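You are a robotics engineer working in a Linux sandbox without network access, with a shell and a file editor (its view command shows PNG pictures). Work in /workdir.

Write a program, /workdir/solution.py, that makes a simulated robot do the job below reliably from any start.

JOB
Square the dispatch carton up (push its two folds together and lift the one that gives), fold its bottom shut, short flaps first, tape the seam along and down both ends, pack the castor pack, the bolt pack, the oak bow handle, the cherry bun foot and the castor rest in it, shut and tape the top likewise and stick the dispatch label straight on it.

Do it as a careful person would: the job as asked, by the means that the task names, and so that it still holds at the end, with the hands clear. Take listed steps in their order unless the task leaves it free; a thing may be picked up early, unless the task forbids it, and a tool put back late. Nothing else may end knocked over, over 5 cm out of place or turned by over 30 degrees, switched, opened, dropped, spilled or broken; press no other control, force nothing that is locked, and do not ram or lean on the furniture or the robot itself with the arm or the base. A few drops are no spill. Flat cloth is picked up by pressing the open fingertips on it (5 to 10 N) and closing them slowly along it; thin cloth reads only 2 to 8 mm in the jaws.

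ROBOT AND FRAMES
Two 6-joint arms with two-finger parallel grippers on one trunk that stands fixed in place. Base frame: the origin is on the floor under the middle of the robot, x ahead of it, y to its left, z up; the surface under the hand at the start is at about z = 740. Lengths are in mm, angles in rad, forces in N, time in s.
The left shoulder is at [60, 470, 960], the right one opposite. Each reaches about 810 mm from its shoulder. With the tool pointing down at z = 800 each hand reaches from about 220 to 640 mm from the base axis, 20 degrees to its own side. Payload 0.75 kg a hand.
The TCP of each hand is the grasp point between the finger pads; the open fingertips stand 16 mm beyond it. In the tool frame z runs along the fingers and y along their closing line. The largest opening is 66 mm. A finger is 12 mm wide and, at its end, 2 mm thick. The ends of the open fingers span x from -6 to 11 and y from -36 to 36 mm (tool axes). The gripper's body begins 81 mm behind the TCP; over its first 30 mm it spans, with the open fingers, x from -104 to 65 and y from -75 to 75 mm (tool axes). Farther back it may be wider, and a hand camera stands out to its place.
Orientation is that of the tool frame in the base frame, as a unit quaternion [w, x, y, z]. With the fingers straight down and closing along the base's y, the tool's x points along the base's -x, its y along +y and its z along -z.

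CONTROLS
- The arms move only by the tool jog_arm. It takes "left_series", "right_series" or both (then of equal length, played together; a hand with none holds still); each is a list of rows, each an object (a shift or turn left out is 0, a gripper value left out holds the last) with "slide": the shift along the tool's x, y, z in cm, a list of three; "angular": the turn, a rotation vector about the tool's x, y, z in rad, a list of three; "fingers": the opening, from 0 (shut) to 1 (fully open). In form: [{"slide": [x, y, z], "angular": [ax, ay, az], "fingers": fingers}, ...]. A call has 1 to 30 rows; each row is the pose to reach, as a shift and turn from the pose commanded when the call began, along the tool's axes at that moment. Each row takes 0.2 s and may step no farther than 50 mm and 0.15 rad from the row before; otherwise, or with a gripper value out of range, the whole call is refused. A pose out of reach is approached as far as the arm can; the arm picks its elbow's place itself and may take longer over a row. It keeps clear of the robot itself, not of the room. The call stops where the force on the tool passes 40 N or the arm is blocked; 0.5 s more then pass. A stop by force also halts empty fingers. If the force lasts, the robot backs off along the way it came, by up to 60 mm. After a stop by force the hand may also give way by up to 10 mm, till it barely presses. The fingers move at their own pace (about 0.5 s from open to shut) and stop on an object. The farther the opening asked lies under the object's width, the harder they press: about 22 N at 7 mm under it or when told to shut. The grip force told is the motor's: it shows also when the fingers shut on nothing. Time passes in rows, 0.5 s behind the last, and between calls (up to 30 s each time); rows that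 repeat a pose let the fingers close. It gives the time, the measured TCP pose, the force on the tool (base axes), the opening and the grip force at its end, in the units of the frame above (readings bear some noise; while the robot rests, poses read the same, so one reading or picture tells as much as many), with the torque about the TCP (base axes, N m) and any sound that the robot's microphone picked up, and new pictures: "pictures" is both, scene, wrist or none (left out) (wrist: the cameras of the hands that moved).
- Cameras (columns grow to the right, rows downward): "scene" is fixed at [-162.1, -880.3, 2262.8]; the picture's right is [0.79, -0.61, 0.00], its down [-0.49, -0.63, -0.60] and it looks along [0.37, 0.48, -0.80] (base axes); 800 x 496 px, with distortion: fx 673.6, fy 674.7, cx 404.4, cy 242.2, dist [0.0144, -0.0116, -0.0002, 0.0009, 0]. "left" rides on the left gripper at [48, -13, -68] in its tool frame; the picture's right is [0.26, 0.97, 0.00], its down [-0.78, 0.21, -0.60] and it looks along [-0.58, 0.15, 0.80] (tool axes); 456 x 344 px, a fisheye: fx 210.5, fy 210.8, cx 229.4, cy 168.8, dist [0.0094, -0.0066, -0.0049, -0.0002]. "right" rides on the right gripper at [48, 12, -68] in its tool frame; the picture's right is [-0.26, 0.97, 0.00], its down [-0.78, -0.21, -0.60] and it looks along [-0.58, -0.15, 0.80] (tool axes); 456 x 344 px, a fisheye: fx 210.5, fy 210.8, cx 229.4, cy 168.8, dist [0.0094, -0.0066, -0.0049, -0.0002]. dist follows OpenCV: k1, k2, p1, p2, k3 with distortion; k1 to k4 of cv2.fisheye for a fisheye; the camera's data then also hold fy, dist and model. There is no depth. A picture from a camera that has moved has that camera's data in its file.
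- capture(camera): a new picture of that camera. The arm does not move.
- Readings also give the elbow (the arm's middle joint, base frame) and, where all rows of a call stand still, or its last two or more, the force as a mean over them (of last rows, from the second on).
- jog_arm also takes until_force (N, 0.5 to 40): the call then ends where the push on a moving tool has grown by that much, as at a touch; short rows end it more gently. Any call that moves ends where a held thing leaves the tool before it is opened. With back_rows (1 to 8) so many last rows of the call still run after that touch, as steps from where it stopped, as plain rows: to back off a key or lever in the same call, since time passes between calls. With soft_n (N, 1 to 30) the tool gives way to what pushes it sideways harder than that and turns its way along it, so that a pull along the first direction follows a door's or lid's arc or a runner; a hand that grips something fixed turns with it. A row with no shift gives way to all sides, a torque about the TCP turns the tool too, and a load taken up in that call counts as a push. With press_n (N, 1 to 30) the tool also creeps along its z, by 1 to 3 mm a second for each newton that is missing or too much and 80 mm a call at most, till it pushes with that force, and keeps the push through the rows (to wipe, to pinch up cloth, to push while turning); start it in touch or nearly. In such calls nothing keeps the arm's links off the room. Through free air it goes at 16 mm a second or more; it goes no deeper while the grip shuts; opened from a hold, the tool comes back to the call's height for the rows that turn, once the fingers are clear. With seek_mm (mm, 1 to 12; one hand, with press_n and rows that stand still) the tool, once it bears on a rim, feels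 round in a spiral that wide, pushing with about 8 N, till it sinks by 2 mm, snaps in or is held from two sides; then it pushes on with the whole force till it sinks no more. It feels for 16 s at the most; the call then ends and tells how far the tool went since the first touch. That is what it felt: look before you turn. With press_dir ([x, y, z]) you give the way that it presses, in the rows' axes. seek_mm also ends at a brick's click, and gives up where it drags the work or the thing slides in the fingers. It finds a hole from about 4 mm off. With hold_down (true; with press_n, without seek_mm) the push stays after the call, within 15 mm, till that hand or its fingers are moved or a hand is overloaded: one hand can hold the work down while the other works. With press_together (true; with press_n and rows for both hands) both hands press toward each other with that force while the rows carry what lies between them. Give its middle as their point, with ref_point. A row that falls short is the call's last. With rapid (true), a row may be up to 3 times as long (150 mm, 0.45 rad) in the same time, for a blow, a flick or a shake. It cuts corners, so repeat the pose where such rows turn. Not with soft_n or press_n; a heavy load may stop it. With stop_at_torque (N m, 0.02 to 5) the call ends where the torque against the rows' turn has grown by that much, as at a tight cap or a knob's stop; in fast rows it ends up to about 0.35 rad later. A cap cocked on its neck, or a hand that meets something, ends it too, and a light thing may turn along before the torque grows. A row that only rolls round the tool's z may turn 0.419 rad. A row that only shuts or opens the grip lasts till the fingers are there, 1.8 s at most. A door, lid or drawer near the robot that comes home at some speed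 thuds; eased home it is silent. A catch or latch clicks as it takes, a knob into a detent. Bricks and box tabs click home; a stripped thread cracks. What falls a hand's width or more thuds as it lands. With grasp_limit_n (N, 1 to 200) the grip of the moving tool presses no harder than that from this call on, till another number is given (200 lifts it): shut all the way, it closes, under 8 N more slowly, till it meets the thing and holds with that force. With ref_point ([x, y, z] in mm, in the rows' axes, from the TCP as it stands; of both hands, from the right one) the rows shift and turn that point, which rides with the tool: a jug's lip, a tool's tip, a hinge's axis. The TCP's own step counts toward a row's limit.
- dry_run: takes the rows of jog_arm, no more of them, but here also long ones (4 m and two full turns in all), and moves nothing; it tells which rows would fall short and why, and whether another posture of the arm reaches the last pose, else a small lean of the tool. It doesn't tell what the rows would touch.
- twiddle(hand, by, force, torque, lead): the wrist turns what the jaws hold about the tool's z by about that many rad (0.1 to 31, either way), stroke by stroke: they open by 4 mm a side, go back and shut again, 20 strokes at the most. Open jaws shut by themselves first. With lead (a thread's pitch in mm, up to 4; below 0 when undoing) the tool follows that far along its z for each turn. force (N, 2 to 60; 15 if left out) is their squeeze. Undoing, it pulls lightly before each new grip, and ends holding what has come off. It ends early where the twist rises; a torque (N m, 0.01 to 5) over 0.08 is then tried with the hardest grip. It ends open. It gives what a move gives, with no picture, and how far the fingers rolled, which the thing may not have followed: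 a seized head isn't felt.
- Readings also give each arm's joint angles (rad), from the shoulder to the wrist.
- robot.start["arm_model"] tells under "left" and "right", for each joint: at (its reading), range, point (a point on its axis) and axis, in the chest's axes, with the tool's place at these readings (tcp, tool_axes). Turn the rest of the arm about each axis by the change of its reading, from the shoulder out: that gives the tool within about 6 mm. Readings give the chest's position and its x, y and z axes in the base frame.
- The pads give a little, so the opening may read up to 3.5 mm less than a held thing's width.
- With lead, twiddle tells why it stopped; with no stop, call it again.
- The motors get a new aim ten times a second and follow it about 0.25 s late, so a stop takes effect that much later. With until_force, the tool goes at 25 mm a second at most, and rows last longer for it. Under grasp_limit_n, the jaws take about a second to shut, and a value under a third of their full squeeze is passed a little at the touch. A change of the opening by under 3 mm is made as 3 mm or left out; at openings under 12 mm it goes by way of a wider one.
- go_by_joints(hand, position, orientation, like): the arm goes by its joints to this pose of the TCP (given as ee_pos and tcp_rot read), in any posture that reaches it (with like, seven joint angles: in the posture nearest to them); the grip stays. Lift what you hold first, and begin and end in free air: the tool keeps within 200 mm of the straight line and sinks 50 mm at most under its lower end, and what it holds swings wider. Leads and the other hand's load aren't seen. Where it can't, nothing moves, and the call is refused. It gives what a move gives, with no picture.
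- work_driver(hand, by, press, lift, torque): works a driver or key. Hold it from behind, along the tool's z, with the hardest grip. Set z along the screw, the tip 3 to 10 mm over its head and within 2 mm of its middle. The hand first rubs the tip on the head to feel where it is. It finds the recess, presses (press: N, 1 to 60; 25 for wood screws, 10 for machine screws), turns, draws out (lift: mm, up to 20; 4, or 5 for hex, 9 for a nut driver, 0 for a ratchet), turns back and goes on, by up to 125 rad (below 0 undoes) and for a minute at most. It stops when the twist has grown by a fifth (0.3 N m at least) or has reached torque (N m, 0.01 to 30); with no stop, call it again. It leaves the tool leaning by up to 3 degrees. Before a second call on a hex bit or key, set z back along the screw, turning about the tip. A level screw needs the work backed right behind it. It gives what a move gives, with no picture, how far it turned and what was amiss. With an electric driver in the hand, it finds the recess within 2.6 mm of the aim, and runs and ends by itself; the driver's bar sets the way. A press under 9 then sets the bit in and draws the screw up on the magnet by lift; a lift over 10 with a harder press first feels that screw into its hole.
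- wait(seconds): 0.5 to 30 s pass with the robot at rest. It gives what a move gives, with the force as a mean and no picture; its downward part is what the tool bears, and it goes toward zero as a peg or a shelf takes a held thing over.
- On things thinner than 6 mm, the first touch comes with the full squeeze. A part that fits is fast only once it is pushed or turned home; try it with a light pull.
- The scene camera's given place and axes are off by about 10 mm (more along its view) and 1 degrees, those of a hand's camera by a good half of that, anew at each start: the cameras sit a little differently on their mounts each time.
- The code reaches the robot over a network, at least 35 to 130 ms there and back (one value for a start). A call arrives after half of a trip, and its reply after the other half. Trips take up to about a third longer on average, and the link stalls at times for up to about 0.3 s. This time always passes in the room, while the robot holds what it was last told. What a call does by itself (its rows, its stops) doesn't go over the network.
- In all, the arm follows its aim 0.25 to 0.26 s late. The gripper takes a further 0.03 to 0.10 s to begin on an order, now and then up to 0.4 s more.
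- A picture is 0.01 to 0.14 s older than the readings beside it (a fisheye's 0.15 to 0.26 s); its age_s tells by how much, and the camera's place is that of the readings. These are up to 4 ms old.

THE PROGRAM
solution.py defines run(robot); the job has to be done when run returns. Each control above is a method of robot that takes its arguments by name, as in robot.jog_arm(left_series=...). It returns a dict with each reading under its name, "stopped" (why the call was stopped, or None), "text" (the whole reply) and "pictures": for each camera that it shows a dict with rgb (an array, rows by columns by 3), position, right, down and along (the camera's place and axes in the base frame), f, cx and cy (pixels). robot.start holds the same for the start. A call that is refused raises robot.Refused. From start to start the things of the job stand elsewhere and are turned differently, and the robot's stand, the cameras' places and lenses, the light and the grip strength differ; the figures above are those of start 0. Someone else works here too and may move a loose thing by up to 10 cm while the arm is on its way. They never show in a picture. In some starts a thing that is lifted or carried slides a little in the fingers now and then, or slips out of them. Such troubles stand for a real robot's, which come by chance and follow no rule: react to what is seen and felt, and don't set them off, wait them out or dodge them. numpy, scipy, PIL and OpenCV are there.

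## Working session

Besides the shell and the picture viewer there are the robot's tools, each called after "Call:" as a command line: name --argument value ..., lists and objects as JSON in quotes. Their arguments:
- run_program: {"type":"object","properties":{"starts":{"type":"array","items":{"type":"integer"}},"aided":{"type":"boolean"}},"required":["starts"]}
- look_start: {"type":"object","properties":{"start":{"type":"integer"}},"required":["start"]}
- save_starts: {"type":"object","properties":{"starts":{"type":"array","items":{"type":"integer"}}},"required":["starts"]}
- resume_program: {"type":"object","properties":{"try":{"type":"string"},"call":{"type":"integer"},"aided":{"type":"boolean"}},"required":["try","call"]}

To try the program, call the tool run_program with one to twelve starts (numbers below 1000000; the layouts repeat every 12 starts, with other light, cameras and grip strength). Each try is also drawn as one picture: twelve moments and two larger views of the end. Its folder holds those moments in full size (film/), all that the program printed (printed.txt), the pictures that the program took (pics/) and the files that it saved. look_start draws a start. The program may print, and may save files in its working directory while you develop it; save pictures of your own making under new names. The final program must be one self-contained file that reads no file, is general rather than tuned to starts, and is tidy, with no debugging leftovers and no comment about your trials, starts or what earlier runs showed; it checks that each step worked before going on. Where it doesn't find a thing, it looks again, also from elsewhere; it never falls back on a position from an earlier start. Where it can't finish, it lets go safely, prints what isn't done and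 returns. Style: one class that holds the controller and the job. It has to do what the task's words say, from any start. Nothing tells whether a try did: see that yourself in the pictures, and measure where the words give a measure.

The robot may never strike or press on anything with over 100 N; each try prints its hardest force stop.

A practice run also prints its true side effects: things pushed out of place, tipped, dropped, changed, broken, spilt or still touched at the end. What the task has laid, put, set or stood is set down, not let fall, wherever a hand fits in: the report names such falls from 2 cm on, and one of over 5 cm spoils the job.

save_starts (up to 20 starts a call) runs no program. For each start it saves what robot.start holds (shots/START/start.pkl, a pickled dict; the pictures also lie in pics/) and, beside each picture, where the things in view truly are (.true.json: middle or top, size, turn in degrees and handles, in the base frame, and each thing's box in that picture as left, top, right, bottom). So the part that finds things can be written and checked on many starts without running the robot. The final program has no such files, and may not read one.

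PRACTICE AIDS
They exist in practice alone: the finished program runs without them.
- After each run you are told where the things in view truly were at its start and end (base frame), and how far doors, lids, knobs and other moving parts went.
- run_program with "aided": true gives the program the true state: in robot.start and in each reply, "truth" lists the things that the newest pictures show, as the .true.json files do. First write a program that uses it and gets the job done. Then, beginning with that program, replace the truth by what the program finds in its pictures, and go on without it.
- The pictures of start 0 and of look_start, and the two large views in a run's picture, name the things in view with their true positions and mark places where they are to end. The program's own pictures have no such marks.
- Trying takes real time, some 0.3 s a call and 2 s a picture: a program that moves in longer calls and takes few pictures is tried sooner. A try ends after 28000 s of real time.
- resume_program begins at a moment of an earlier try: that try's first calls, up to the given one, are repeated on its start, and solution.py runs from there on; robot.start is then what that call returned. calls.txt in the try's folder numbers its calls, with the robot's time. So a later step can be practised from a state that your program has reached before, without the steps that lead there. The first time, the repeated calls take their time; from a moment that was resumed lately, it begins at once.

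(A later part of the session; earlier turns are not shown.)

```bash
cd /workdir && cat dev/p2.py dev/p3.py dev/p4.py
```

```text
    def seat(self, view, mount=None):
        """The camera in its tool's frame."""
        cam = dict(view, p=view["seat"][0], R=view["seat"][1])
        return nudged(cam, self.mount[view["hand"]] if mount is None else mount)

    def camera(self, view, offset=None, mount=None):
        """The camera in the base frame."""
        h = view["hand"]
        p, R = forward(h, view["q"] + (self.offset[h] if offset is None else offset))[:2]
        cam = self.seat(view, mount)
        return dict(cam, p=p + R @ cam["p"], R=R @ cam["R"])

    def clear_part(self, view):
        """The part of a picture that is inside the lens circle and not behind the fingers."""
        return lens_circle(view) * ~fill(self.seat(view), finger_solids(view["opening"]), 3)

    # ------------------------------------------------------------ calibration

    def find_fingers(self, views):
        """Camera place in the tool, from the open fingers, which stay dark in all pictures."""
        image = -gaussian_filter(np.max([v["rgb"][..., 0] for v in views], 0).astype(float), 0.6)
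        cam, (P, T, N), mask = self.seat(views[0], np.zeros(6)), finger_edges(), np.ones_like(image)
        shifts = grid(*[np.arange(-16, 16.1, 2)] * 3)
        best = shifts[contrast(cam, image, mask, P[::3] - shifts[:, None], T[::3], N[::3], 3).argmax()]
        return resect(nudged(cam, np.r_[best, 0, 0, 0]), image, mask, (P, T, N), (6, 4, 2),
                      vec(5, 5, 5, 10, 10, 10))

    def find_flat(self, view):
        """Rough x, y and turn of the flat carton anywhere on the table."""
        cam, image, mask = self.camera(view), tinted(view["rgb"], TAN), self.clear_part(view)
        image = gaussian_filter(np.clip(image, 0, 110), 3)
        spots = grid(np.arange(250, 650, 12), np.arange(-200, 280, 12), [TABLE])
        best = []
        for turn in range(-48, 49, 6):
            P, T, N = placed([a[::3] for a in flat_edges()], 0, Rz(turn))
            score = contrast(cam, image, mask, P + spots[:, None], T, N, 6)
            best.append((score.max(), *spots[score.argmax()][:2], turn))
        return vec(*max(best)[1:])

    def sight_flat(self, view, flat):
        """The camera's pose as the flat carton shows it, in the carton's frame."""
        cam, image, mask = self.camera(view), tinted(view["rgb"], TAN), self.clear_part(view)
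        C = Rz(flat[2])
        cam.update(p=C.T @ (cam["p"] - vec(*flat[:2], TABLE)), R=C.T @ cam["R"])
        P, T, N = (a[::2] for a in flat_edges())
        turns = grid(*[np.arange(-175, 176, 35)] * 3)
        turned = np.einsum("kji,nj->kni", Rotation.from_rotvec(turns / 1000).as_matrix(), P - cam["p"])
        score = contrast(cam, gaussian_filter(np.clip(image, 0, 110), 2), mask, turned + cam["p"], T, N, 5)
        return max((resect(nudged(cam, np.r_[0, 0, 0, turns[k]]), image, mask, flat_edges(),
                           (12, 8, 4, 3), vec(15, 15, 15, 50, 50, 50)) for k in np.argsort(-score)[:3]),
                   key=lambda sight: sight[2])

    def adjust(self, fingers, sights, flat):
        """Joint zeros, camera mounts and the carton's place that suit all sightings best."""
        def whiten(information, spread):
            covariance = np.linalg.inv(information + 1e-6 * np.eye(6)) + np.diag(spread ** 2)
            return np.linalg.inv(np.linalg.cholesky(covariance))

        def miss(cam, seen, p=0, C=np.eye(3)):
            return np.r_[C.T @ (cam["p"] - p) - seen["p"], rotvec(C.T @ cam["R"] @ seen["R"].T) * 1000]

        tips = {h: whiten(fingers[h][1], vec(0.7, 0.7, 0.7, 4, 4, 4)) for h in HANDS}
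        weights = [whiten(sight[1], vec(2, 2, 2, 5, 5, 5)) for sight in sights]
        spread = np.tile(np.r_[np.radians([1.5, 1.2, 1.2, 3, 3, 3]) * 1000, 5, 5, 5, 10, 10, 10], 2)

        def errors(x):
            own = dict(zip(HANDS, x[:24].reshape(2, 2, 6)))
            out = [x[:24] / spread, (x[24:] - flat) / 500]
            out += [tips[h] @ miss(self.seat(fingers[h][0], own[h][1]), fingers[h][0]) for h in HANDS]
            for (seen, _, _), weight in zip(sights, weights):
                zeros, mount = own[seen["hand"]]
                out.append(weight @ miss(self.camera(seen, zeros / 1000, mount), seen,
                                        vec(*x[24:26], TABLE), Rz(x[26])))
            return np.concatenate(out)

        start = np.concatenate([np.r_[self.offset[h] * 1000, self.mount[h]] for h in HANDS] + [flat])
        fit = least_squares(errors, start, loss="soft_l1", f_scale=2, max_nfev=8, diff_step=None)
        for h, (zeros, mount) in zip(HANDS, fit.x[:24].reshape(2, 2, 6)):
            self.offset[h], self.mount[h] = zeros / 1000, mount
        return fit.x[24:], np.abs(fit.fun[39:]).reshape(-1, 6).max(1)

    def calibrate_from(self, views):
        fingers = {h: self.find_fingers([v for v in views if v["hand"] == h]) for h in HANDS}
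        flat, _ = self.adjust(fingers, [], np.zeros(3))
        flat, sights, misfit = self.find_flat(views[0]), [], [np.inf]
        for view in views:
            sight = self.sight_flat(view, flat)
            if sight[2] > 0.6:
                sights.append(sight)
                flat, misfit = self.adjust(fingers, sights, flat)
        if any(sum(s[0]["hand"] == h for s in sights) < 3 for h in HANDS) or np.median(misfit) > 3:
            return None
        return flat

    def calibrate(self):
        """Look at the flat carton from several sides: that gives its place and the arms' errors."""
        for h in HANDS:
            with suppress(Trouble):
                self.jump(h, self.posture(h, [(self.pose(h)[0] + 30 * Z, DOWN)])[1])
        target = vec(440, -40, TABLE)
        for higher in (0, 25, -20):
            views = []
            for pair in zip(VIEWS, VIEWS[::-1]):
                self.swing({h: [self.view_pose(h, target, vec(x, y * SIDE[h], z + higher), head * SIDE[h])]
                            for h, (x, y, z, head) in zip(HANDS, pair)}, hold=1)
                views += [self.look(h) for h in HANDS]
                if len(views) == 2:
                    flat = self.find_flat(views[0])
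                    target[:2] = np.clip(flat[:2] - 85 * Rz(flat[2])[:2, 1], (360, -100), (520, 10))
            flat = self.calibrate_from(views)
            if flat is not None:
                return flat
        raise Trouble("the flat carton was not found")


    # ------------------------------------------------------------ looking

    def sight(self, h):
        view = self.look(h)
        return dict(self.camera(view), mask=self.clear_part(view))

    def peek(self, target, eyes, up=15):
        """Pictures of a target from each hand's eye point, or from as near to it as the arm gets."""
        def merit(h, way):
            room = gap(way[0] + HAND_OUTLINE @ way[1].T, self.box, self.bulk)
            return self.posture(h, [way])[0] - 0.1 * way[1][2, 2] + min(0, room - 40) / 50

        def pose(h):
            for nearer in range(0, 121, 30):
                eye = eyes[h] + nearer * unit((shoulder(h) - eyes[h]) * (1, 1, 0))
                way = max((self.view_pose(h, target, eye, head, up) for head in range(-135, 136, 15)),
                          key=lambda way: merit(h, way))
                if self.posture(h, [way])[2] > 0:
                    break
            return way

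        self.swing({h: [(*pose(h), self.goal[h][2] if self.holds(h) else FULL_OPEN)] for h in eyes}, hold=1)
        return [self.sight(h) for h in eyes]

    def match_box(self, cams, roll, bends):
        """The pose at which the carton in a given state suits the pictures best, and how well."""
        def model(x):
            return carton(x, roll, bends)

        best = (np.r_[self.box, self.rack], 0)
        for span, turn in ((30, 8), (120, 32)):
            x = search(cams, model, np.r_[self.box, self.rack], TAN, span, np.linspace(-turn, turn, 9))
            x = search(cams, model, x, TAN, 18, (-4, -2, 0, 2, 4))
            loose = 0.1 if bends[0, 1] > 80 else 10
            best = max(best, fit(cams, model, x, TAN, vec(30, 30, 10, loose)), key=lambda b: b[1])
            if best[1] > 0.7:
                break
        self.showfit(cams, model, best)
        return best

    def expect(self, roll, end=0, bends=None):
        """Note the state that a step is about to give the carton; the next look has to confirm it."""
        self.former = self.former or (self.roll, self.bends.copy())
        self.roll = roll
        if bends:
            self.bends[end] = bends

    def fit_box(self, cams):
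        """Bring what is known of the carton into line with pictures; tells whether they show it."""
        state = self.roll, self.bends
        x, share = self.match_box(cams, *state)
        if self.former and share < 0.85:
            other, rival = self.match_box(cams, *self.former)
            if rival > share + 0.03:
                x, share, state = other, rival, self.former
        if share > 0.55:
            self.box, self.rack, (self.roll, self.bends), self.former = x[:3], x[3], state, None
        return share > 0.55

    def find_box(self):
        """Look at the carton with the empty hands; tells whether it is as and where it was expected."""
        box, roll, bends = self.box, self.roll, self.bends.copy()
        if self.gun_rest and self.holds("right") and norm(self.goal["right"][0] - self.gun_park[0]) > 5:
            self.stand_aside("left")
            self.swing({"right": [self.gun_park]})
        for back, side, high in ((70, 200, 170), (20, 260, 120), (120, 240, 200)):
            top = vec(*np.clip(self.box[:2], (350, -110), (480, 60)), TABLE + self.bulk[2])
            eyes = {h: top + vec(-back, side * SIDE[h], high) for h in HANDS if not self.holds(h)}
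            if self.fit_box(self.peek(top - self.bulk[2] / 2 * Z, eyes)):
                return self.roll == roll and (self.bends == bends).all() and norm(self.box[:2] - box[:2]) < 22
        raise Trouble("the carton is not where and how it should be")

    # ------------------------------------------------------------ squaring up

    def at_fold(self, y, z, lean, push=(0, 0), opening=0):
        """The right-hand fingertip on the line along which the flat carton is pushed."""
        C = Rz(self.flat[2])
        tip = vec(-25, y + opening / 2 * cosd(lean), z + opening / 2 * sind(lean))
        return at_tip(vec(*self.flat[:2], TABLE) + C @ tip, C @ Rx(lean) @ DOWN, opening, C @ vec(0, *push))

    def on_line(self, h):
        return (Rz(-self.flat[2]) @ (self.tip(h) - vec(*self.flat[:2], TABLE)))[1:]

    def look_for_flat(self, angles):
        for back, high in ((110, 1100), (60, 1060), (150, 1140)):
            middle = vec(*self.flat[:2], TABLE) - 60 * Rz(self.flat[2]) @ Y
            eyes = {h: vec(middle[0] - back, middle[1] + 190 * SIDE[h], high) for h in HANDS}
            cams = self.peek(middle, eyes)
            flat, share = max((self.locate(cams, flat_solids, np.r_[self.flat[:3], angle], TAN, 120, 24)
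                               for angle in angles), key=lambda found: found[1])
            self.P('   flat', flat, share)
            if share > 0.65:
                self.flat = flat
                return
        raise Trouble("the carton was not found")

    def make_room(self):
        """Rake the flat carton's right end nearer where the tape roll is in the right hand's way,
        or where that arm would be too soft to push."""
        h, roll = "right", gun_solids(self.find_gun())[0].mean(0)
        for _ in range(3):
            C, origin = Rz(self.flat[2]), vec(*self.flat[:2], TABLE)
            x, y, _ = C.T @ (roll - origin)
            far = max((82 - x) * (np.hypot(x + 25, min(0, y + 365)) < 66),
                      55 * (self.give(h, self.at_fold(-290, 8, 20), C @ Y) > 3))
            self.P('   roll', x, y, far)
            if not far:
                return
            R = leaning(self.flat[2] + 10, 22)
            ways = [at_tip(origin + C @ vec(along, -245, up), R, 0, (0, 0, -push)) for along, up, push in (
                (160, 110, 0), (160, 20, 0), (160, 2, 0), (155, 2, 2), (160 - far, 2, 2), (170 - far, 8, 0),
                (170 - far, 110, 0))]
            self.swing({h: ways})
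            self.move({h: ways[1:]}, step=15)
            self.look_for_flat([2])

    def brace(self):
        """Set the left fingertip down behind the left fold, after easing aside what lies there."""
        at, high = self.at_fold, 100 + WIDTH * sind(self.flat[3])
        for _ in range(3):
            self.swing({"left": [at(135, 100, -8), at(128, 0, -30)], "right": [at(-303, high, 20)]}, hold=1)
            flat, share = self.locate([self.sight(h) for h in HANDS], flat_solids, self.flat, TAN, 30, 0)
            self.P('   hover', flat - self.flat, share)
            if share > 0.3 and norm(flat[:2] - self.flat[:2]) < 14:
                break
            self.look_for_flat([self.flat[3]])
        if self.flat[3] < 8:
            self.move({"left": [at(112, 50, 12), at(112, 16, 12), at(138, 14, 12), at(142, 6, 12), at(172, 6, 12)],
                       "right": [at(-301, 20, 20)]}, step=20)
        self.move({"left": [at(134, 8, -14)]}, step=20)
        self.move({"left": [at(130, 4, -20), at(128, 2, -30), at(128, 0, -30, (0, -4))]}, step=8)
        if self.on_line("left")[1] > 6:
            raise Trouble("the left fingertip did not come down on the table")

    def break_folds(self, force, height):
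        """Push the two folds together and lift the right one."""
        at = self.at_fold
        self.move({"right": [at(-300, 4, 20), at(-300, 2, 20), at(-300, 0, 20, (0, -4))]}, step=8)
        stop, low = self.on_line("left"), self.on_line("right")[1] + height
        self.P('   table', self.on_line("left"), self.on_line("right"))
        self.move({"left": [at(*stop, -30, (0, -0.7 * force))], "right": [at(-300, low, 20)]}, step=10)
        fold = stop[0] - 413
        left, right = (min(share * force, 60 / self.give(h, self.goal[h], Rz(self.flat[2]) @ Y))
                       for h, share in zip(HANDS, (0.8, 1)))
        self.move({"left": [at(*stop, -30, (-left, -0.7 * force))],
                   "right": [at(fold, low, 20), at(fold, low, 20, (right, 0)),
                             at(fold + 2, 25, 16, (right, 1)), at(fold + 5, 45, 2, (right, 1))]}, step=8)
        self.show('lift'); self.P('   ', self.on_line("left"), self.on_line("right"))
        if self.on_line("left")[0] - self.on_line("right")[0] < 390 or self.on_line("right")[1] < 30:
            raise Trouble("the folds did not give")
        self.flat[:2] += Rz(self.flat[2])[:2, 1] * (self.on_line("left")[0] - 123)

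        def raised(angle, push, lean):
            return at(-125 - WIDTH * cosd(angle), 7 + WIDTH * sind(angle), lean, (push, 0))

        self.move({"left": [at(123, stop[1], -30, (-8, -9))],
                   "right": [raised(25, 11, 15), raised(40, 9, 25)]}, step=15)
        self.show('40'); self.P('   ', self.on_line("left"), self.on_line("right"))
        if not 360 < self.on_line("left")[0] - self.on_line("right")[0] < 388:
            raise Trouble("the fold did not come up")
        self.move({"left": [at(123, stop[1], -30, (-6, -8))], "right": [raised(55, 3, 30)]}, step=15)
        self.move({"left": [at(123, stop[1], -30, (-2, -4))],
                   "right": [raised(40, 2, 25), raised(20, 0, 15), at(-305, 70, 12), at(-305, 100, 12)]}, step=20)
        self.flat[3] = 15

    def bend_folds(self):
        """Hook the raised fold and take it over the top and well past square, for it springs back."""
        at, lean, first = self.at_fold, 12, self.flat[3] - 3
        low = self.on_line("left")[1]

        def hook(angle, push=(0, 0), slid=0, up=0, back=0):
            angle = max(angle, first)
            tipped = np.interp(angle, [110, 160], [lean, 0])
            hang = FULL_OPEN * sind(tipped)
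            y = -LENGTH / 2 - WIDTH * cosd(angle) - BOARD * min(1, 1 / np.tan(np.radians(angle / 2)))
            y += hang * (np.tan(np.radians(tipped)) - np.tan(np.radians(max(0, angle - 90))))
            return at(y + slid - back, 7 + WIDTH * sind(angle) - hang + up, tipped, push, FULL_OPEN)

        shift = max(range(0, -171, -10), key=lambda slid: -abs(self.flat[1] + slid + 70) / 1000 + min(
            self.posture("left", [at(123 + slid, 0, -42)])[0], self.posture("right", [hook(133, slid=slid)])[0]))
        self.move({"right": [hook(0, up=60, back=15), hook(0, back=15), hook(0)]}, step=20)
        self.move({"left": [at(123, low, -30, (-6, -6))],
                   "right": [hook(13, (8, 0)), hook(20, (8, 0)), hook(40, (7, 0)), hook(55, (6, -1))]}, step=15)
        self.show('hook55')
        self.move({"left": [at(123, low + 4, -30, (-4, 0))], "right": [hook(58, (4, -3))]}, step=8)
        slides = [(62, 0.4 * shift), (70, 0.8 * shift), (80, 0.95 * shift), (90, shift)]
        self.move({"left": [at(123 + slid, low + 4, -30 if angle < 75 else -42, (-4, 0)) for angle, slid in slides],
                   "right": [hook(angle, (4, -3), slid) for angle, slid in slides]}, step=15)
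        self.move({"right": [hook(90, (2, -8), shift)]}, step=15)
        self.show('90')
        self.move({"left": [at(150 + shift, 30, -42), at(210 + shift, 100, -42), at(200, 150, -30)]})
        self.move({"right": [hook(angle, (0, -5), shift) for angle in np.linspace(90, 133, 6)]}, step=20)
        self.show('133')
        self.call("wait", seconds=15)
        self.move({"right": [hook(angle, (0, -2), shift) for angle in (125, 115, 105, 97)]
                   + [hook(95, slid=shift, up=40, back=15), hook(95, slid=shift - 60, up=70)]}, step=25)
        self.flat[:2] += Rz(self.flat[2])[:2, 1] * shift

    def square_up(self):
        self.flat = np.r_[self.calibrate(), 2]
        self.make_room()
        for force, height in ((20, 8), (23, 6), (23, 10), (21, 7), (23, 8)):
            try:
                self.brace()
                if self.flat[3] < 8:
                    self.break_folds(force, height)
                self.bend_folds()
                self.box, self.roll = self.flat[:3] + (0, 0, 90), 90
                self.find_box()
                if abs(self.rack) < 12:
                    return
            except Trouble as trouble:
                self.P('  !!', trouble)
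                self.draw_back()
            self.roll = None
            self.look_for_flat((2, 16, 45, 75))
        raise Trouble("the carton did not stay square")

    # ------------------------------------------------------------ carrying the carton

    def both(self, *ways, **options):
        """Move through waypoints that are each given for the same hands."""
        return self.move({h: [w[h] for w in ways] for h in ways[0]}, **options)

    def carry(self, stages, spot, tilt, opening, bearing=110, force=7):
        """Press both hands on the end walls, at a spot (across, up), and take the carton through
        stages (middle, heading, roll about the seam, push downward). The hands turn with the
        carton, but not beyond a bearing."""
        def hand(h, spin, stage, force=0, out=0, up=0):
            middle, head, roll, down = stage
            a, b, c = (Rz(head) @ Rx(roll)).T
            inward = -SIDE[h] * a
            R = axes(inward * cosd(tilt) + c * sind(tilt), spin * np.cross(c, inward))
            R = Rz(min(0, bearing - head)) @ R
            tip = middle - inward * (LENGTH / 2 + 3 + out) + spot[0] * b + spot[1] * c + up * Z
            return at_tip(tip, R, opening, force * inward - down * Z)

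        def route(h, spin):
            return [hand(h, spin, stages[0], out=35, up=50)] + [hand(h, spin, stage) for stage in stages]

        def merit(h, spin):
            lowest = min((p + HAND_OUTLINE @ R.T)[:, 2].min() for p, R, *_ in route(h, spin))
            return self.posture(h, route(h, spin))[0] + min(0, lowest - TABLE - 55) / 100

        def hands(stage, **how):
            return {h: hand(h, spins[h], stage, **how) for h in HANDS}

        spins = {h: max((1, -1), key=lambda spin: merit(h, spin)) for h in HANDS}
        self.swing({h: route(h, spins[h]) for h in HANDS})
        self.both(hands(stages[0], out=20))
        self.both(hands(stages[0]), hands(stages[0], force=force), step=10)
        if (abs(norm((self.tip("left") - self.tip("right"))[:2]) - LENGTH - 2 * BOARD) > 16
                or max(self.pose(h)[0][2] - self.goal[h][0][2] for h in HANDS) > 20):
            raise Trouble("the hands did not meet the carton's ends")
        if stages[-1][2] != self.roll:
            self.expect(stages[-1][2] % 360)
        self.both(*[hands(stage, force=force) for stage in stages[1:-1]], step=25)
        self.both(hands(stages[-1], force=force), step=8)
        self.box = vec(*stages[-1][0][:2], stages[-1][1])
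        self.both(hands(stages[-1]), hands(stages[-1], out=15), hands(stages[-1], out=30, up=40), step=15)

    def blend(self, place, k, height):
        """Middle and heading of the carton a part of the way to another place."""
        x, y, head = self.box + k * (place - self.box)
        return vec(x, y, TABLE + height), head

    def tumble(self):
        """Tip the carton a quarter turn away from the robot, over an edge that stays on the
        table, and bring it back to MIDDLE."""
        start = self.roll
        edge, spot, tilt = {90: (vec(0, -88, REACH), (52, 0), 8), 180: (vec(0, 88, REACH), (-52, 0), 8),
                            270: (vec(0, 88, -53), (-52, 42), -14)}[start]
        pivot = vec(440, MIDDLE[1], TABLE)
        arc = [(pivot - Rz(90) @ Rx(roll) @ edge, 90, roll) for roll in range(start, start + 91, 10)]
        before, after = arc[0][0][2] - TABLE, arc[-1][0][2] - TABLE
        stages = [(*self.blend(vec(*arc[0][0][:2], 90), k, before + up), start, 0)
                  for k, up in ((0, 0), (0, 8), (0.5, 8), (1, 8))]
        stages += [(*stage, 1.5) for stage in arc]
        stages += [(vec(x, MIDDLE[1], TABLE + after + up), 90, start + 90, 0)
                   for x, up in ((arc[-1][0][0], 6), (MIDDLE[0], 6), (MIDDLE[0], 0))]
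        self.carry(stages, spot, tilt, 44)
        self.find_box()

    def turn_to(self, roll):
        for _ in range(6):
            if self.roll == roll:
                return
            self.insist(self.tumble)
        raise Trouble("the carton could not be turned over")

    def shift(self, place, bearing):
        """Slide the standing carton to another place."""
        spot, tilt = (-22, 8) if self.roll else (38, -14)
        stages = [(*self.blend(place, k, CENTRE_HEIGHT[self.roll] + up), self.roll, 0)
                  for k, up in ((0, 0), (0, 8), (0.33, 8), (0.67, 8), (1, 8), (1, 0))]
        self.carry(stages, (0, spot), tilt, 0, bearing)
        self.find_box()

    def is_at(self, place, slack=20):
        return norm(self.box[:2] - place[:2]) < slack and abs(self.box[2] - place[2]) < slack / 2.5

    def bring_to(self, place):
        for bearing in (110, 110, 100, 90, 90, 110):
            if not self.is_at(place):
                self.attempt(self.shift, place, bearing)
        if not self.is_at(place):
            raise Trouble("the carton could not be moved")

    # ------------------------------------------------------------ flaps

    def finger(self, point, R, opening=0, push=(0, 0, 0)):
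        """Fingertips at a point of the standing carton's frame (along, across, up)."""
        S = Rz(self.box[2])
        return at_tip(vec(*self.box[:2], TABLE) + S @ vec(*point), S @ R, opening, S @ vec(*push))

    def fold_short_flaps(self):
        """Take both short flaps well past level, so that they spring back to it."""
        def at(angle, out=0, up=0, force=1):
            radius = np.interp(angle, [0, 90], [60, 48])
            along = LENGTH / 2 - radius * sind(angle) + 6 * cosd(angle) + out
            high = self.rim - 4 + radius * cosd(angle) + 6 * sind(angle) + up
            push = force * min(3.5, angle / 14)
            lean = np.interp(angle, [0, 90, 140, 160], [42, 32, 15, 3])
            return {h: self.finger((SIDE[h] * along, 0, high), leaning(90 + 90 * SIDE[h], lean, -135 * SIDE[h]), 0,
                                   (-SIDE[h] * push * cosd(angle), 0, -push * sind(angle))) for h in HANDS}

        self.bring_to(MIDDLE)
        ways = [at(0, 35)] + [at(angle) for angle in range(0, 161, 10)]
        self.swing({h: [w[h] for w in ways] for h in HANDS})
        self.both(*ways[1:], step=15)
        self.call("wait", seconds=6)
        depth = max(self.on_box(self.tip(h))[2] for h in HANDS)
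        self.show('140 depth %.0f' % depth)
        self.both(at(115, force=0.5), at(90, 0, 10, 0), at(90, 20, 35, 0), at(90, 90, 110, 0), step=25)
        self.bends[self.upper, 0] = 89
        if not self.find_box() or depth > -25:
            raise Trouble("the short flaps were not creased")

    def fold_long_flaps(self):
        """The right hand holds the carton by one long flap while the left creases the other, and
        the left holds it down while the right creases its own."""
        def at(h, inward, up, angle=0, push=0):
            R = leaning(-90, 35, 90) if h == "right" else Rx(18) @ leaning(180, 30)
            return self.finger((SIDE[h] * 18, SIDE[h] * (inward - WIDTH / 2), self.rim + up), R, 0,
                               push * vec(0, SIDE[h] * cosd(angle), -sind(angle)))

        def hold(up, opening):
            return self.finger((-25, WIDTH / 2 + 2, self.rim + 58 + up), leaning(0, 0, 180), opening)

        def crease(h):
            for way in ((8, 66, 10, 3), (28, 64, 27, 3.7), (45, 53, 45, 3.7), (57, 38, 60, 3.7), (61, 22, 75, 4)):
                self.move({h: [at(h, *way)]}, step=15)
                self.make_up(h)
            self.move({h: [at(h, 60, 6, 90, 5), at(h, 60, 5, 90, 11)]}, step=10)
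            self.show('flat %.0f' % self.on_box(self.tip(h))[2])
            if not -12 < self.on_box(self.tip(h))[2] < 16:
                raise Trouble("a long flap did not come down flat")

        self.bring_to(BENCH)
        self.swing({"left": [at("left", -30, 125), at("left", 60, 5)], "right": [hold(70, 50), at("right", 60, 5)]})
        self.move({"left": [at("left", -25, 66)], "right": [hold(0, 50)]})
        self.grip({"right": 0}, 4)
        self.expect(self.roll, self.upper, (89, 52))
        crease("left")
        self.move({"right": [hold(0, 30)] * 2 + [hold(50, 30)] * 3 + [at("right", -35, 110), at("right", -25, 66)]})
        crease("right")
        self.call("wait", seconds=3)
        self.trim = {h: np.zeros(6) for h in HANDS}
        self.move({h: [at(h, 55, 10, 90, 3), at(h, 35, 45), at(h, 0, 110)] for h in HANDS}, step=20)
        if not self.find_box():
            raise Trouble("the long flaps were not creased")
```

```bash
cd /workdir && sed -n 372,447p dev/p0.py; sed -n 1,35p dev/p1.py; cat dev/p5.py
```

```text
         Item("castor rest", [lathe((25, 0), (24, 19))], (0.25, 0.25, 0), 48, (68, 0, 0), -15))
FLOOR, GENTLE = 7.5, 8              # the carton's inner floor, and a grip that lets nothing shoot out

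# The tape gun about the place where it is gripped: ahead, toward the roll's side, and across.
GUN = [lathe((53.8, -22), (53.8, 28.5)) + vec(75, 26, 0), block(127, 19, 34) + vec(-49.5, 0, -17)]
HUB, ROLLER, HANDLE = lathe((38, 20), (38, 21)) + vec(78, 28, 0), vec(180, -33, 0), 22.0
STOCK = np.vstack([grid([-60, 15 - a], [b - 10, 10 - b], [c - 17, 17 - c]) for a, b, c in 5 - 5 * np.eye(3)])
GUN_GRIP = vec(0, 6, 56, 0, 0)      # as gun_in_tool takes it
GUN_OUTLINE = np.array([(u, v, w) for u, v in ((191, -44), (75, 79), (130, 27), (20, 27), (-115, 0))
                        for w in (-29, 29)], float)
LABEL, LABEL_HEIGHT, WHITE = vec(114, 76), 815.0, (0, 0, 0.5)
PINCH, LABEL_ACROSS = 14.0, 43.0    # how far the fingers reach onto it, and its place beside the seam


def gun_solids(x):
    return lying(GUN, x, TABLE + 29)


def label_solids(x):
    return lying([block(*LABEL, 0.5)], x, LABEL_HEIGHT)


def finger_edges():
    edges = []
    for s in (-1, 1):
        edges += [(vec(-1, 33 * s, 16), vec(7, 33 * s, 16), Z)] * 4
        edges += [(vec(-3, 33 * s, 16), vec(-12, 33 * s, -34), -X),
                  (vec(8, 35 * s, 16), vec(20, 46 * s, -34), vec(1, s, 0))]
    return edge_points(edges, 2.6)


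def finger_solids(opening):
    rings = [(17, -4, 9, 3), (-40, -14, 24, 17), (-52, -16, 28, 40), (-85, -20, 28, 40)]
    return [[(x, s * (opening / 2 + y), z) for z, x0, x1, thick in pair for x in (x0, x1) for y in (0, thick)]
            for s in (-1, 1) for pair in zip(rings, rings[1:])]


def flat_edges():
    """Outline of the flat carton about the middle of the wall that it lies on."""
    edges = [(vec(-45, 120, 3.5), vec(45, 120, 3.5), Y), (vec(-45, -290, 12), vec(45, -290, 12), -Y)]
    for s in (-1, 1):
        edges += [(vec(136 * s, -285, 13.5), vec(136 * s, -55, 13.5), s * X),
                  (vec(136 * s, -42, 3.5), vec(136 * s, 115, 3.5), s * X),
                  (vec(55 * s, 118, 3.5), vec(131 * s, 118, 3.5), Y),
                  (vec(55 * s, -288, 13.5), vec(131 * s, -288, 13.5), -Y)]
    return edge_points(edges, 7)


def flat_solids(x):
    """The carton on its front wall: x, y, turn and the angle to which its end walls have risen."""
    rise = vec(-WIDTH * cosd(x[3]), WIDTH * sind(x[3]))
    section = ((119, 0), (119, 7), (-119, 0), rise + (-119, 0), rise + (-119, 7), rise + (119, 7))
    return lying([np.array([(a, *point) for a in (-REACH, REACH) for point in section])], x)


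def carton(x, roll, bends):
    """Solids of the opened carton. x holds x, y, the seam's heading and the angle by which it is
    racked; bends holds the angles of the short and long flaps, of the bottom and of the top."""
    solids = [block(LENGTH + 2 * BOARD, WIDTH + 2 * BOARD, HEIGHT) - HEIGHT / 2 * Z]
    for end, (short, long) in zip((-1, 1), bends):
        flaps = (block(BOARD, WIDTH - 4, FLAP) @ Ry(short) + vec((LENGTH + BOARD) / 2, 0, 47),
                 block(LENGTH - 4, BOARD, FLAP) @ Rx(-long) + vec(0, (WIDTH + BOARD) / 2, 51))
        solids += [flap * (side, side, end) for flap in flaps for side in (-1, 1)]
    shape = Rz(x[2]) @ Rx(roll) @ (np.eye(3) + sind(x[3]) * np.outer(X, Y))
    return [solid @ shape.T + vec(x[0], x[1], TABLE + CENTRE_HEIGHT[roll]) for solid in solids]


def placed(model, p, R):
    P, T, N = model
    return P @ R.T + p, T @ R.T, N @ R.T


class Trouble(Exception):
    """A step could not be done."""


class CartonJob:
    """The controller of both arms and the job that they do."""

    def __init__(self, robot):
        self.robot = robot
        self.now = dict(robot.start)
        self.offset = {h: np.zeros(6) for h in HANDS}     # joint zeros, rad
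        self.mount = {h: np.zeros(6) for h in HANDS}      # camera mount errors, mm and mrad
        self.lead = {h: np.zeros(6) for h in HANDS}       # friction that is being made up for
        self.trim = {h: np.zeros(6) for h in HANDS}
        self.load = {h: None for h in HANDS}              # weight in N and its place in the tool
        self.carried = {h: [] for h in HANDS}             # outline of the load, in the tool
        self.contact = {h: np.zeros(3) for h in HANDS}    # where in the tool a push acts
        self.box = vec(440, -40, 90)                      # x, y and heading of the carton's seam
        self.rack = 0.0                                   # by how much it is out of square
        self.roll = None                                  # about the seam; 0 is upright, None flat
        self.bends = np.zeros((2, 2))                     # bottom and top: short and long flaps
        self.former = None                                # roll and bends before an unchecked step
        self.flat = None                                  # the carton's pose while it is flat
        self.gun = self.gun_grip = None                   # the gun's roller in the tool, and its seat
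        self.gun_rest = self.gun_park = None              # poses: where it belongs, where it waits
        self.label_roll = 0                               # of the hand that holds the label
        self.label_laid = False
        self.spots = {}                                   # where the items were last seen
        self.packed = 0                                   # how many of them are in the carton
        self.heard = []                                   # the sounds so far
        self.flaws = []                                   # what has not been done properly
        self.lens, self.sent, self.plan, self.goal = {}, {}, {}, {}
        for h in HANDS:
            (p, R), picture = self.read_pose(h), robot.start["pictures"][h]
            u, _, w = np.linalg.svd(R.T @ vec(picture["right"], picture["down"], picture["along"]).T)
            self.lens[h] = R.T @ (vec(*picture["position"]) - p), u @ w
            self.take_as_is(h)
        self.init_job()

    # ------------------------------------------------------------ taping

    def locate(self, cams, model, x, tint, span, turn):
        """Pose of a thing on the table within a span and a turn from x, and how well it fits."""
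        if self.roll is not None:
            cams = [dict(cam, mask=cam["mask"] * ~fill(cam, self.solids, 5)) for cam in cams]
        if span > 40:
            x = search(cams, model, x, tint, span, np.arange(-turn, turn + 1, 8))
        x = search(cams, model, x, tint, 30, range(-8, 9, 4))
        return fit(cams, model, x, tint, vec(20, 20, 10, 10)[:len(x)], (8, 4, 3), 5)

    def find_thing(self, name, model, tint, places):
        """Look for a thing of the table's right part at one place after the other."""
        for x, y in places:
            eye = vec(np.clip(x - 40, 330, 500), y, 1090)
            cams = self.peek(vec(x, y, TABLE + 40), {"right": eye}, 18)
            spot, share = max((self.locate(cams, model, vec(x + ahead, y, 0), tint, 120, 48)
                               for ahead in (-70, 70)), key=lambda found: found[1])
            self.P('   find', name, spot, share)
            if share > 0.65:
                return spot
        raise Trouble(f"the {name} was not found")

    def find_gun(self):
        return self.find_thing("tape gun", gun_solids, TAN, ((450, -350), (540, -330), (380, -400), (480, -480)))

    def gun_ways(self, gun):
        """The poses that grip the lying gun's handle and raise it. Held level it would droop in a
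        weak grip, so its nose stays on the table till it points well down."""
        def ways(turn):
            C, back = Rz(gun[2] + turn), max(0, gun[0] - 450)
            return [(vec(*gun[:2], TABLE) + C @ vec(-back * pitch / 50, 0, 186 * sind(pitch) + 23 * cosd(pitch) + up),
                     C @ leaning(0, 33 - pitch, 180)) for pitch, up in [*((p, 0) for p in range(0, 51, 5)), (50, 100)]]

        def merit(turn):
            _, q, margin = self.posture("right", ways(turn)[::-1])
            return min(0.1, margin) - abs(turn) / 1000 - (q is None or q[4] < 0)

        return ways(max(range(-16, 9, 4), key=merit))

    def take_gun(self):
        h, gun = "right", self.find_gun()
        ways = self.gun_ways(gun)
        self.swing({h: [(ways[0][0] + 130 * Z - 30 * X, ways[0][1], 48), *ways]}, hold=1)
        for up in (68, 0):
            seen, share = self.locate([self.sight(h)], gun_solids, gun, TAN, 30, 0)
            self.P('   near', seen - gun, share)
            if share < 0.45 or norm(seen[:2] - gun[:2]) > 15:
                raise Trouble("the tape gun is not where it was")
            if up:
                gun, ways = seen, self.gun_ways(seen)
            p, R = ways[0]
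            self.move({h: [(p + up * (Z - X / 3), R)]}, step=20)
        self.grip({h: 0}, 4)
        if abs(self.width(h) - HANDLE) > 5:
            self.grip({h: 48})
            raise Trouble("the tape gun's handle was missed")
        self.gun_rest, self.gun_park = self.gun_rest or (p - 5 * X, R), ways[-1]
        self.load[h] = (5.5, R.T @ Rz(gun[2]) @ vec(55, 20, 0))
        self.hold_gun_at(GUN_GRIP)
        self.move({h: ways[1:]}, step=15)
        self.measure_gun()

    @staticmethod
    def gun_in_tool(x):
        """Place and axes of the gripped gun: x tells how far it has slid ahead and across, its
        angle to the fingers, and how far it has rocked and rolled between their pads."""
        A = Ry(x[2]) @ np.column_stack([Z, -Y, X]) @ Rz(x[3]) @ Rx(x[4])
        return A @ vec(x[0], 0, x[1]), A

    def hold_gun_at(self, x):
        p, A = self.gun_in_tool(x)
        self.gun, self.gun_grip = (p + A @ ROLLER, A), x
        self.contact["right"], self.carried["right"] = self.gun[0], p + GUN_OUTLINE @ A.T

    def measure_gun(self, pressed=False):
        """See by its handle and the hub of its roll how the gun sits in the fingers, in which it slides
        and swivels; tells where on the carton the roller is. While pressed it also rocks in the pads."""
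        def model(x):
            p, A = self.gun_in_tool(x)
            return [p + HUB @ A.T, p + STOCK @ A.T]

        if self.width("right") < HANDLE / 2:
            raise Trouble("the tape gun has slipped out")
        cam, x, best = self.seat(self.look("right")), self.gun_grip, 0.6
        cam["mask"] = lens_circle(cam) * (np.indices(cam["rgb"].shape[:2])[0] < cam["cy"] + 40)
        for ahead, swivel, rock in ((0, 0, 0), (0, 0, 7), (0, 0, -7), (0, 0, 12), (0, -10, 0), (0, 10, 0), (12, 0, 0),
                                    (0, -20, 0), (0, 20, 0)):
            seen, share = fit([cam], model, self.gun_grip + (ahead, 0, swivel, rock, 0), RED,
                              vec(1, 0.5, 5, 2, 2 if abs(rock) > 5 else 0.1), (16, 8, 4), 3)
            if share > best:
                x, best = seen, share
            if best > 0.85:
                break
        if not pressed:
            self.hold_gun_at(np.r_[x[:4], 0])
        elif x is self.gun_grip:
            raise Trouble("the tape gun is wrenched in the hand")
        elif abs(x[3] - self.gun_grip[3]) < 6:
            self.hold_gun_at(np.r_[x[:3], self.gun_grip[3:]])
        (p, R), (place, A) = self.pose("right"), self.gun_in_tool(x)
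        self.P('   in hand', x, '%.2f' % best, self.on_box(p + R @ (place + A @ ROLLER))); self.showgun('measured')
        return self.on_box(p + R @ (place + A @ ROLLER))

    def put_gun_back(self):
        h, (p, R) = "right", self.gun_rest
        self.stand_aside("left")
        self.swing({h: [(vec(p[0], min(p[1], -365), TABLE + 230), R), (p, R)]}, hold=1)
        self.measure_gun()
        self.move({h: [(p + 40 * Z, R)]}, step=20)
        self.move({h: [(p, R)]}, step=8)
        self.forget_load(h)
        self.grip({h: 0}, 2)
        self.grip({h: 50})
        self.gun_rest = None
        self.move({h: [(p + 40 * Z - 14 * X, R), (p + 150 * Z - 30 * X, R)]}, step=20)

    def roller(self, along, up, lean, push=(0, 0), across=0):
        """The gun with its roller over the seam; it leans forward and pushes (along, up)."""
        roller, A = self.gun
        S = Rz(self.box[2])
        R = S @ Rz(180) @ Ry(-lean) @ np.column_stack([-Z, X, -Y]) @ A.T
        p = vec(*self.box[:2], TABLE) + S @ vec(along, across, self.rim + up)
        return p - R @ roller, R, 0, S @ vec(push[0], 0, push[1])

    def roll_gun(self, *ways, step=10, across=0):
        self.move({"right": [self.roller(*way, across=across) for way in ways]}, step=step)
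        self.showgun(ways[-1][:3])

    def start_tape(self, extra):
        """Roll up the first end, ever harder till the tape is heard to unwind."""
        before = len(self.heard)
        for push, across in ((8 + extra, -2), (11 + extra, -6), (11 + extra, 6)):
            self.roll_gun((-160, -56, -35), step=20, across=across)
            self.roll_gun((-135, -54, -35), (-135, -52, -35, (push, 1)), across=across)
            self.roll_gun((-135, -45, -35, (push, 3)), (-135, -6, -25, (push - 1, 3)), across=across)
            if "rip" in self.heard[before:]:
                self.roll_gun((-135, 3, -20, (push - 3, 3)), (-134, 12 + extra / 2, -15, (3, 3)))
                return
            self.roll_gun((-150, -15, -30), across=across)
            self.measure_gun()
        raise Trouble("the tape did not take")

    def cut_tape(self, extra):
        """Roll down the last end, where the push swivels the gun sideways, and lean it back onto
        its blade. Tells whether the tape was heard to snap."""
        self.roll_gun((135, -12, 62, (-9 - extra, -2)), (135, -48, 62, (-9 - extra, -2)), across=-6 - extra)
        before = len(self.heard)
        for lean, push in ((52, 7), (48, 7), (44, 7), (40, 7), (36, 7), (44, 10), (50, 10), (40, 10), (34, 10),
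                           (44, 13), (52, 13), (40, 13)):
            if "snap" not in self.heard[before:]:
                self.roll_gun((135, -50, lean, (-push - extra, -1)), across=-6 - extra)
        self.roll_gun((165, -50, 35), (170, 20, 30), step=20)
        return "snap" in self.heard[before:]

    def tape(self):
        """Up one end, along the seam and down the other end, while the left hand holds the flaps."""
        def astride(up, push=0):
            return self.finger((45 + up / 5, 0, self.rim + 6 + up), leaning(180, 33), FULL_OPEN, (0, 0, -push))

        def aside(up, push=0):
            return self.finger((45, -62, self.rim + 4 + up), Rx(35) @ leaning(180, 25), 0, (0, 0, -push))

        def roll(*ways, step=10):
            self.roll_gun(*ways, step=step)
            return self.measure_gun(pressed=True)

        course = [self.roller(*way) for way in (
            (-185, -10, -35), (-135, -60, -35), (-120, 16, -5), (-60, 13, 20), (60, 13, 25), (140, -5, 62),
            (135, -48, 62), (170, 20, 30))]
        if abs(self.gun_grip[2] - 55) > 12 or self.posture("right", course)[2] < -0.03:
            raise Trouble("the tape gun sits badly in the hand")
        self.swing({"left": [astride(85), astride(0), aside(0)]})
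        self.move({"left": [astride(50)]})
        self.make_up("left")
        self.move({"left": [astride(30, 2), astride(0, 9), astride(0, 14)]}, step=10)
        self.P('   astride %.0f' % self.on_box(self.tip("left"))[2])
        if not -10 < self.on_box(self.tip("left"))[2] < 20:
            raise Trouble("the flaps could not be held down")
        self.expect(self.roll, self.upper, (90, 90))
        self.swing({"right": course})
        self.measure_gun()
        extra = np.clip(15 - 0.45 * self.now["right_finger_force"], 0, 6)   # a weak grip lets the gun give way
        self.start_tape(extra)
        for up in (17, 22, 27, 32):
            if roll((-124, up, -5, (2, 0)))[2] > 8:
                break
        if roll((-114, 13, 5, (2, -8)), (-95, 13, 15, (2, -14)), (-65, 13, 20, (2, -14)))[0] < -110:
            raise Trouble("the roller has caught on the carton's edge")
        self.move({"left": [astride(0), astride(20), aside(25), aside(5)]}, step=20)
        self.move({"left": [aside(0, 4), aside(0, 15)]}, step=10)
        roll((0, 13, 22, (2, -14)), (20, 13, 23, (2, -14)), step=15)
        roll((60, 13, 25, (2, -13)), (100, 13, 35, (2, -11)), step=15)
        self.roll_gun((114, 13, 48, (2, -7)), (126, 12, 56, (2, -5)), (135, 4, 62, (1, -4)))
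        for lead in (0, 8, 16, 24, 32):
            if roll((136 + lead, -9, 62, (-1, -3)))[2] < -5:
                break
        cut = self.cut_tape(extra)
        self.trim["left"] = np.zeros(6)
        self.move({"left": [aside(0), aside(30), aside(120)]}, step=25)
        if not cut:
            raise Trouble("the tape was not cut")

    def bare_spots(self):
        """How many spots along the seam and down both ends show in a picture, but not the tape's colour."""
        def model(x):
            return carton(np.r_[x, 0], self.roll, self.bends)

        self.find_box()
        S, top = Rz(self.box[2]), vec(*self.box[:2], TABLE + self.rim)
        cams = self.peek(top - 60 * Z, {h: top + S @ vec(235 * SIDE[h], 40, 130) for h in HANDS}, 10)
        cams += self.peek(top, {"left": top + S @ vec(50, 40, 220)})
        spots = [(along, 0, BOARD) for along in range(-85, 86, 17)]
        spots = vec(*spots, *((side * (LENGTH / 2 + BOARD), 0, -down) for side in (-1, 1) for down in (14, 23, 32)))
        glow = np.full(len(spots), np.nan)
        for cam in cams:
            x, share = fit([cam], model, self.box, TAN, vec(8, 8, 3), (12, 6, 3))
            S, top = Rz(x[2]), vec(*x[:2], TABLE + self.rim)
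            uv = project(cam, top + (spots[:, None] + np.outer((-45, -8, 8, 45), Y)) @ S.T)
            red, blue = (sample(tinted(cam["rgb"], tint), uv) for tint in (X, Z))
            colour = (red - blue) / (red + blue + 1)
            faces = (spots[:, 2] > 0) | (spots[:, 0] * ((cam["p"] - top) @ S[:, 0]) > LENGTH ** 2 / 3)
            seen = faces & (sample(cam["mask"], uv, 0) > 0).all(1)
            glow = np.fmax(glow, np.where(seen, colour[:, 1:3].min(1) - colour[:, ::3].mean(1), np.nan))
            self.P('   view', x - self.box, '%.2f' % share)
        self.P('   glow', (glow * 100).round())
        return int(np.sum(glow < 0.08))
```

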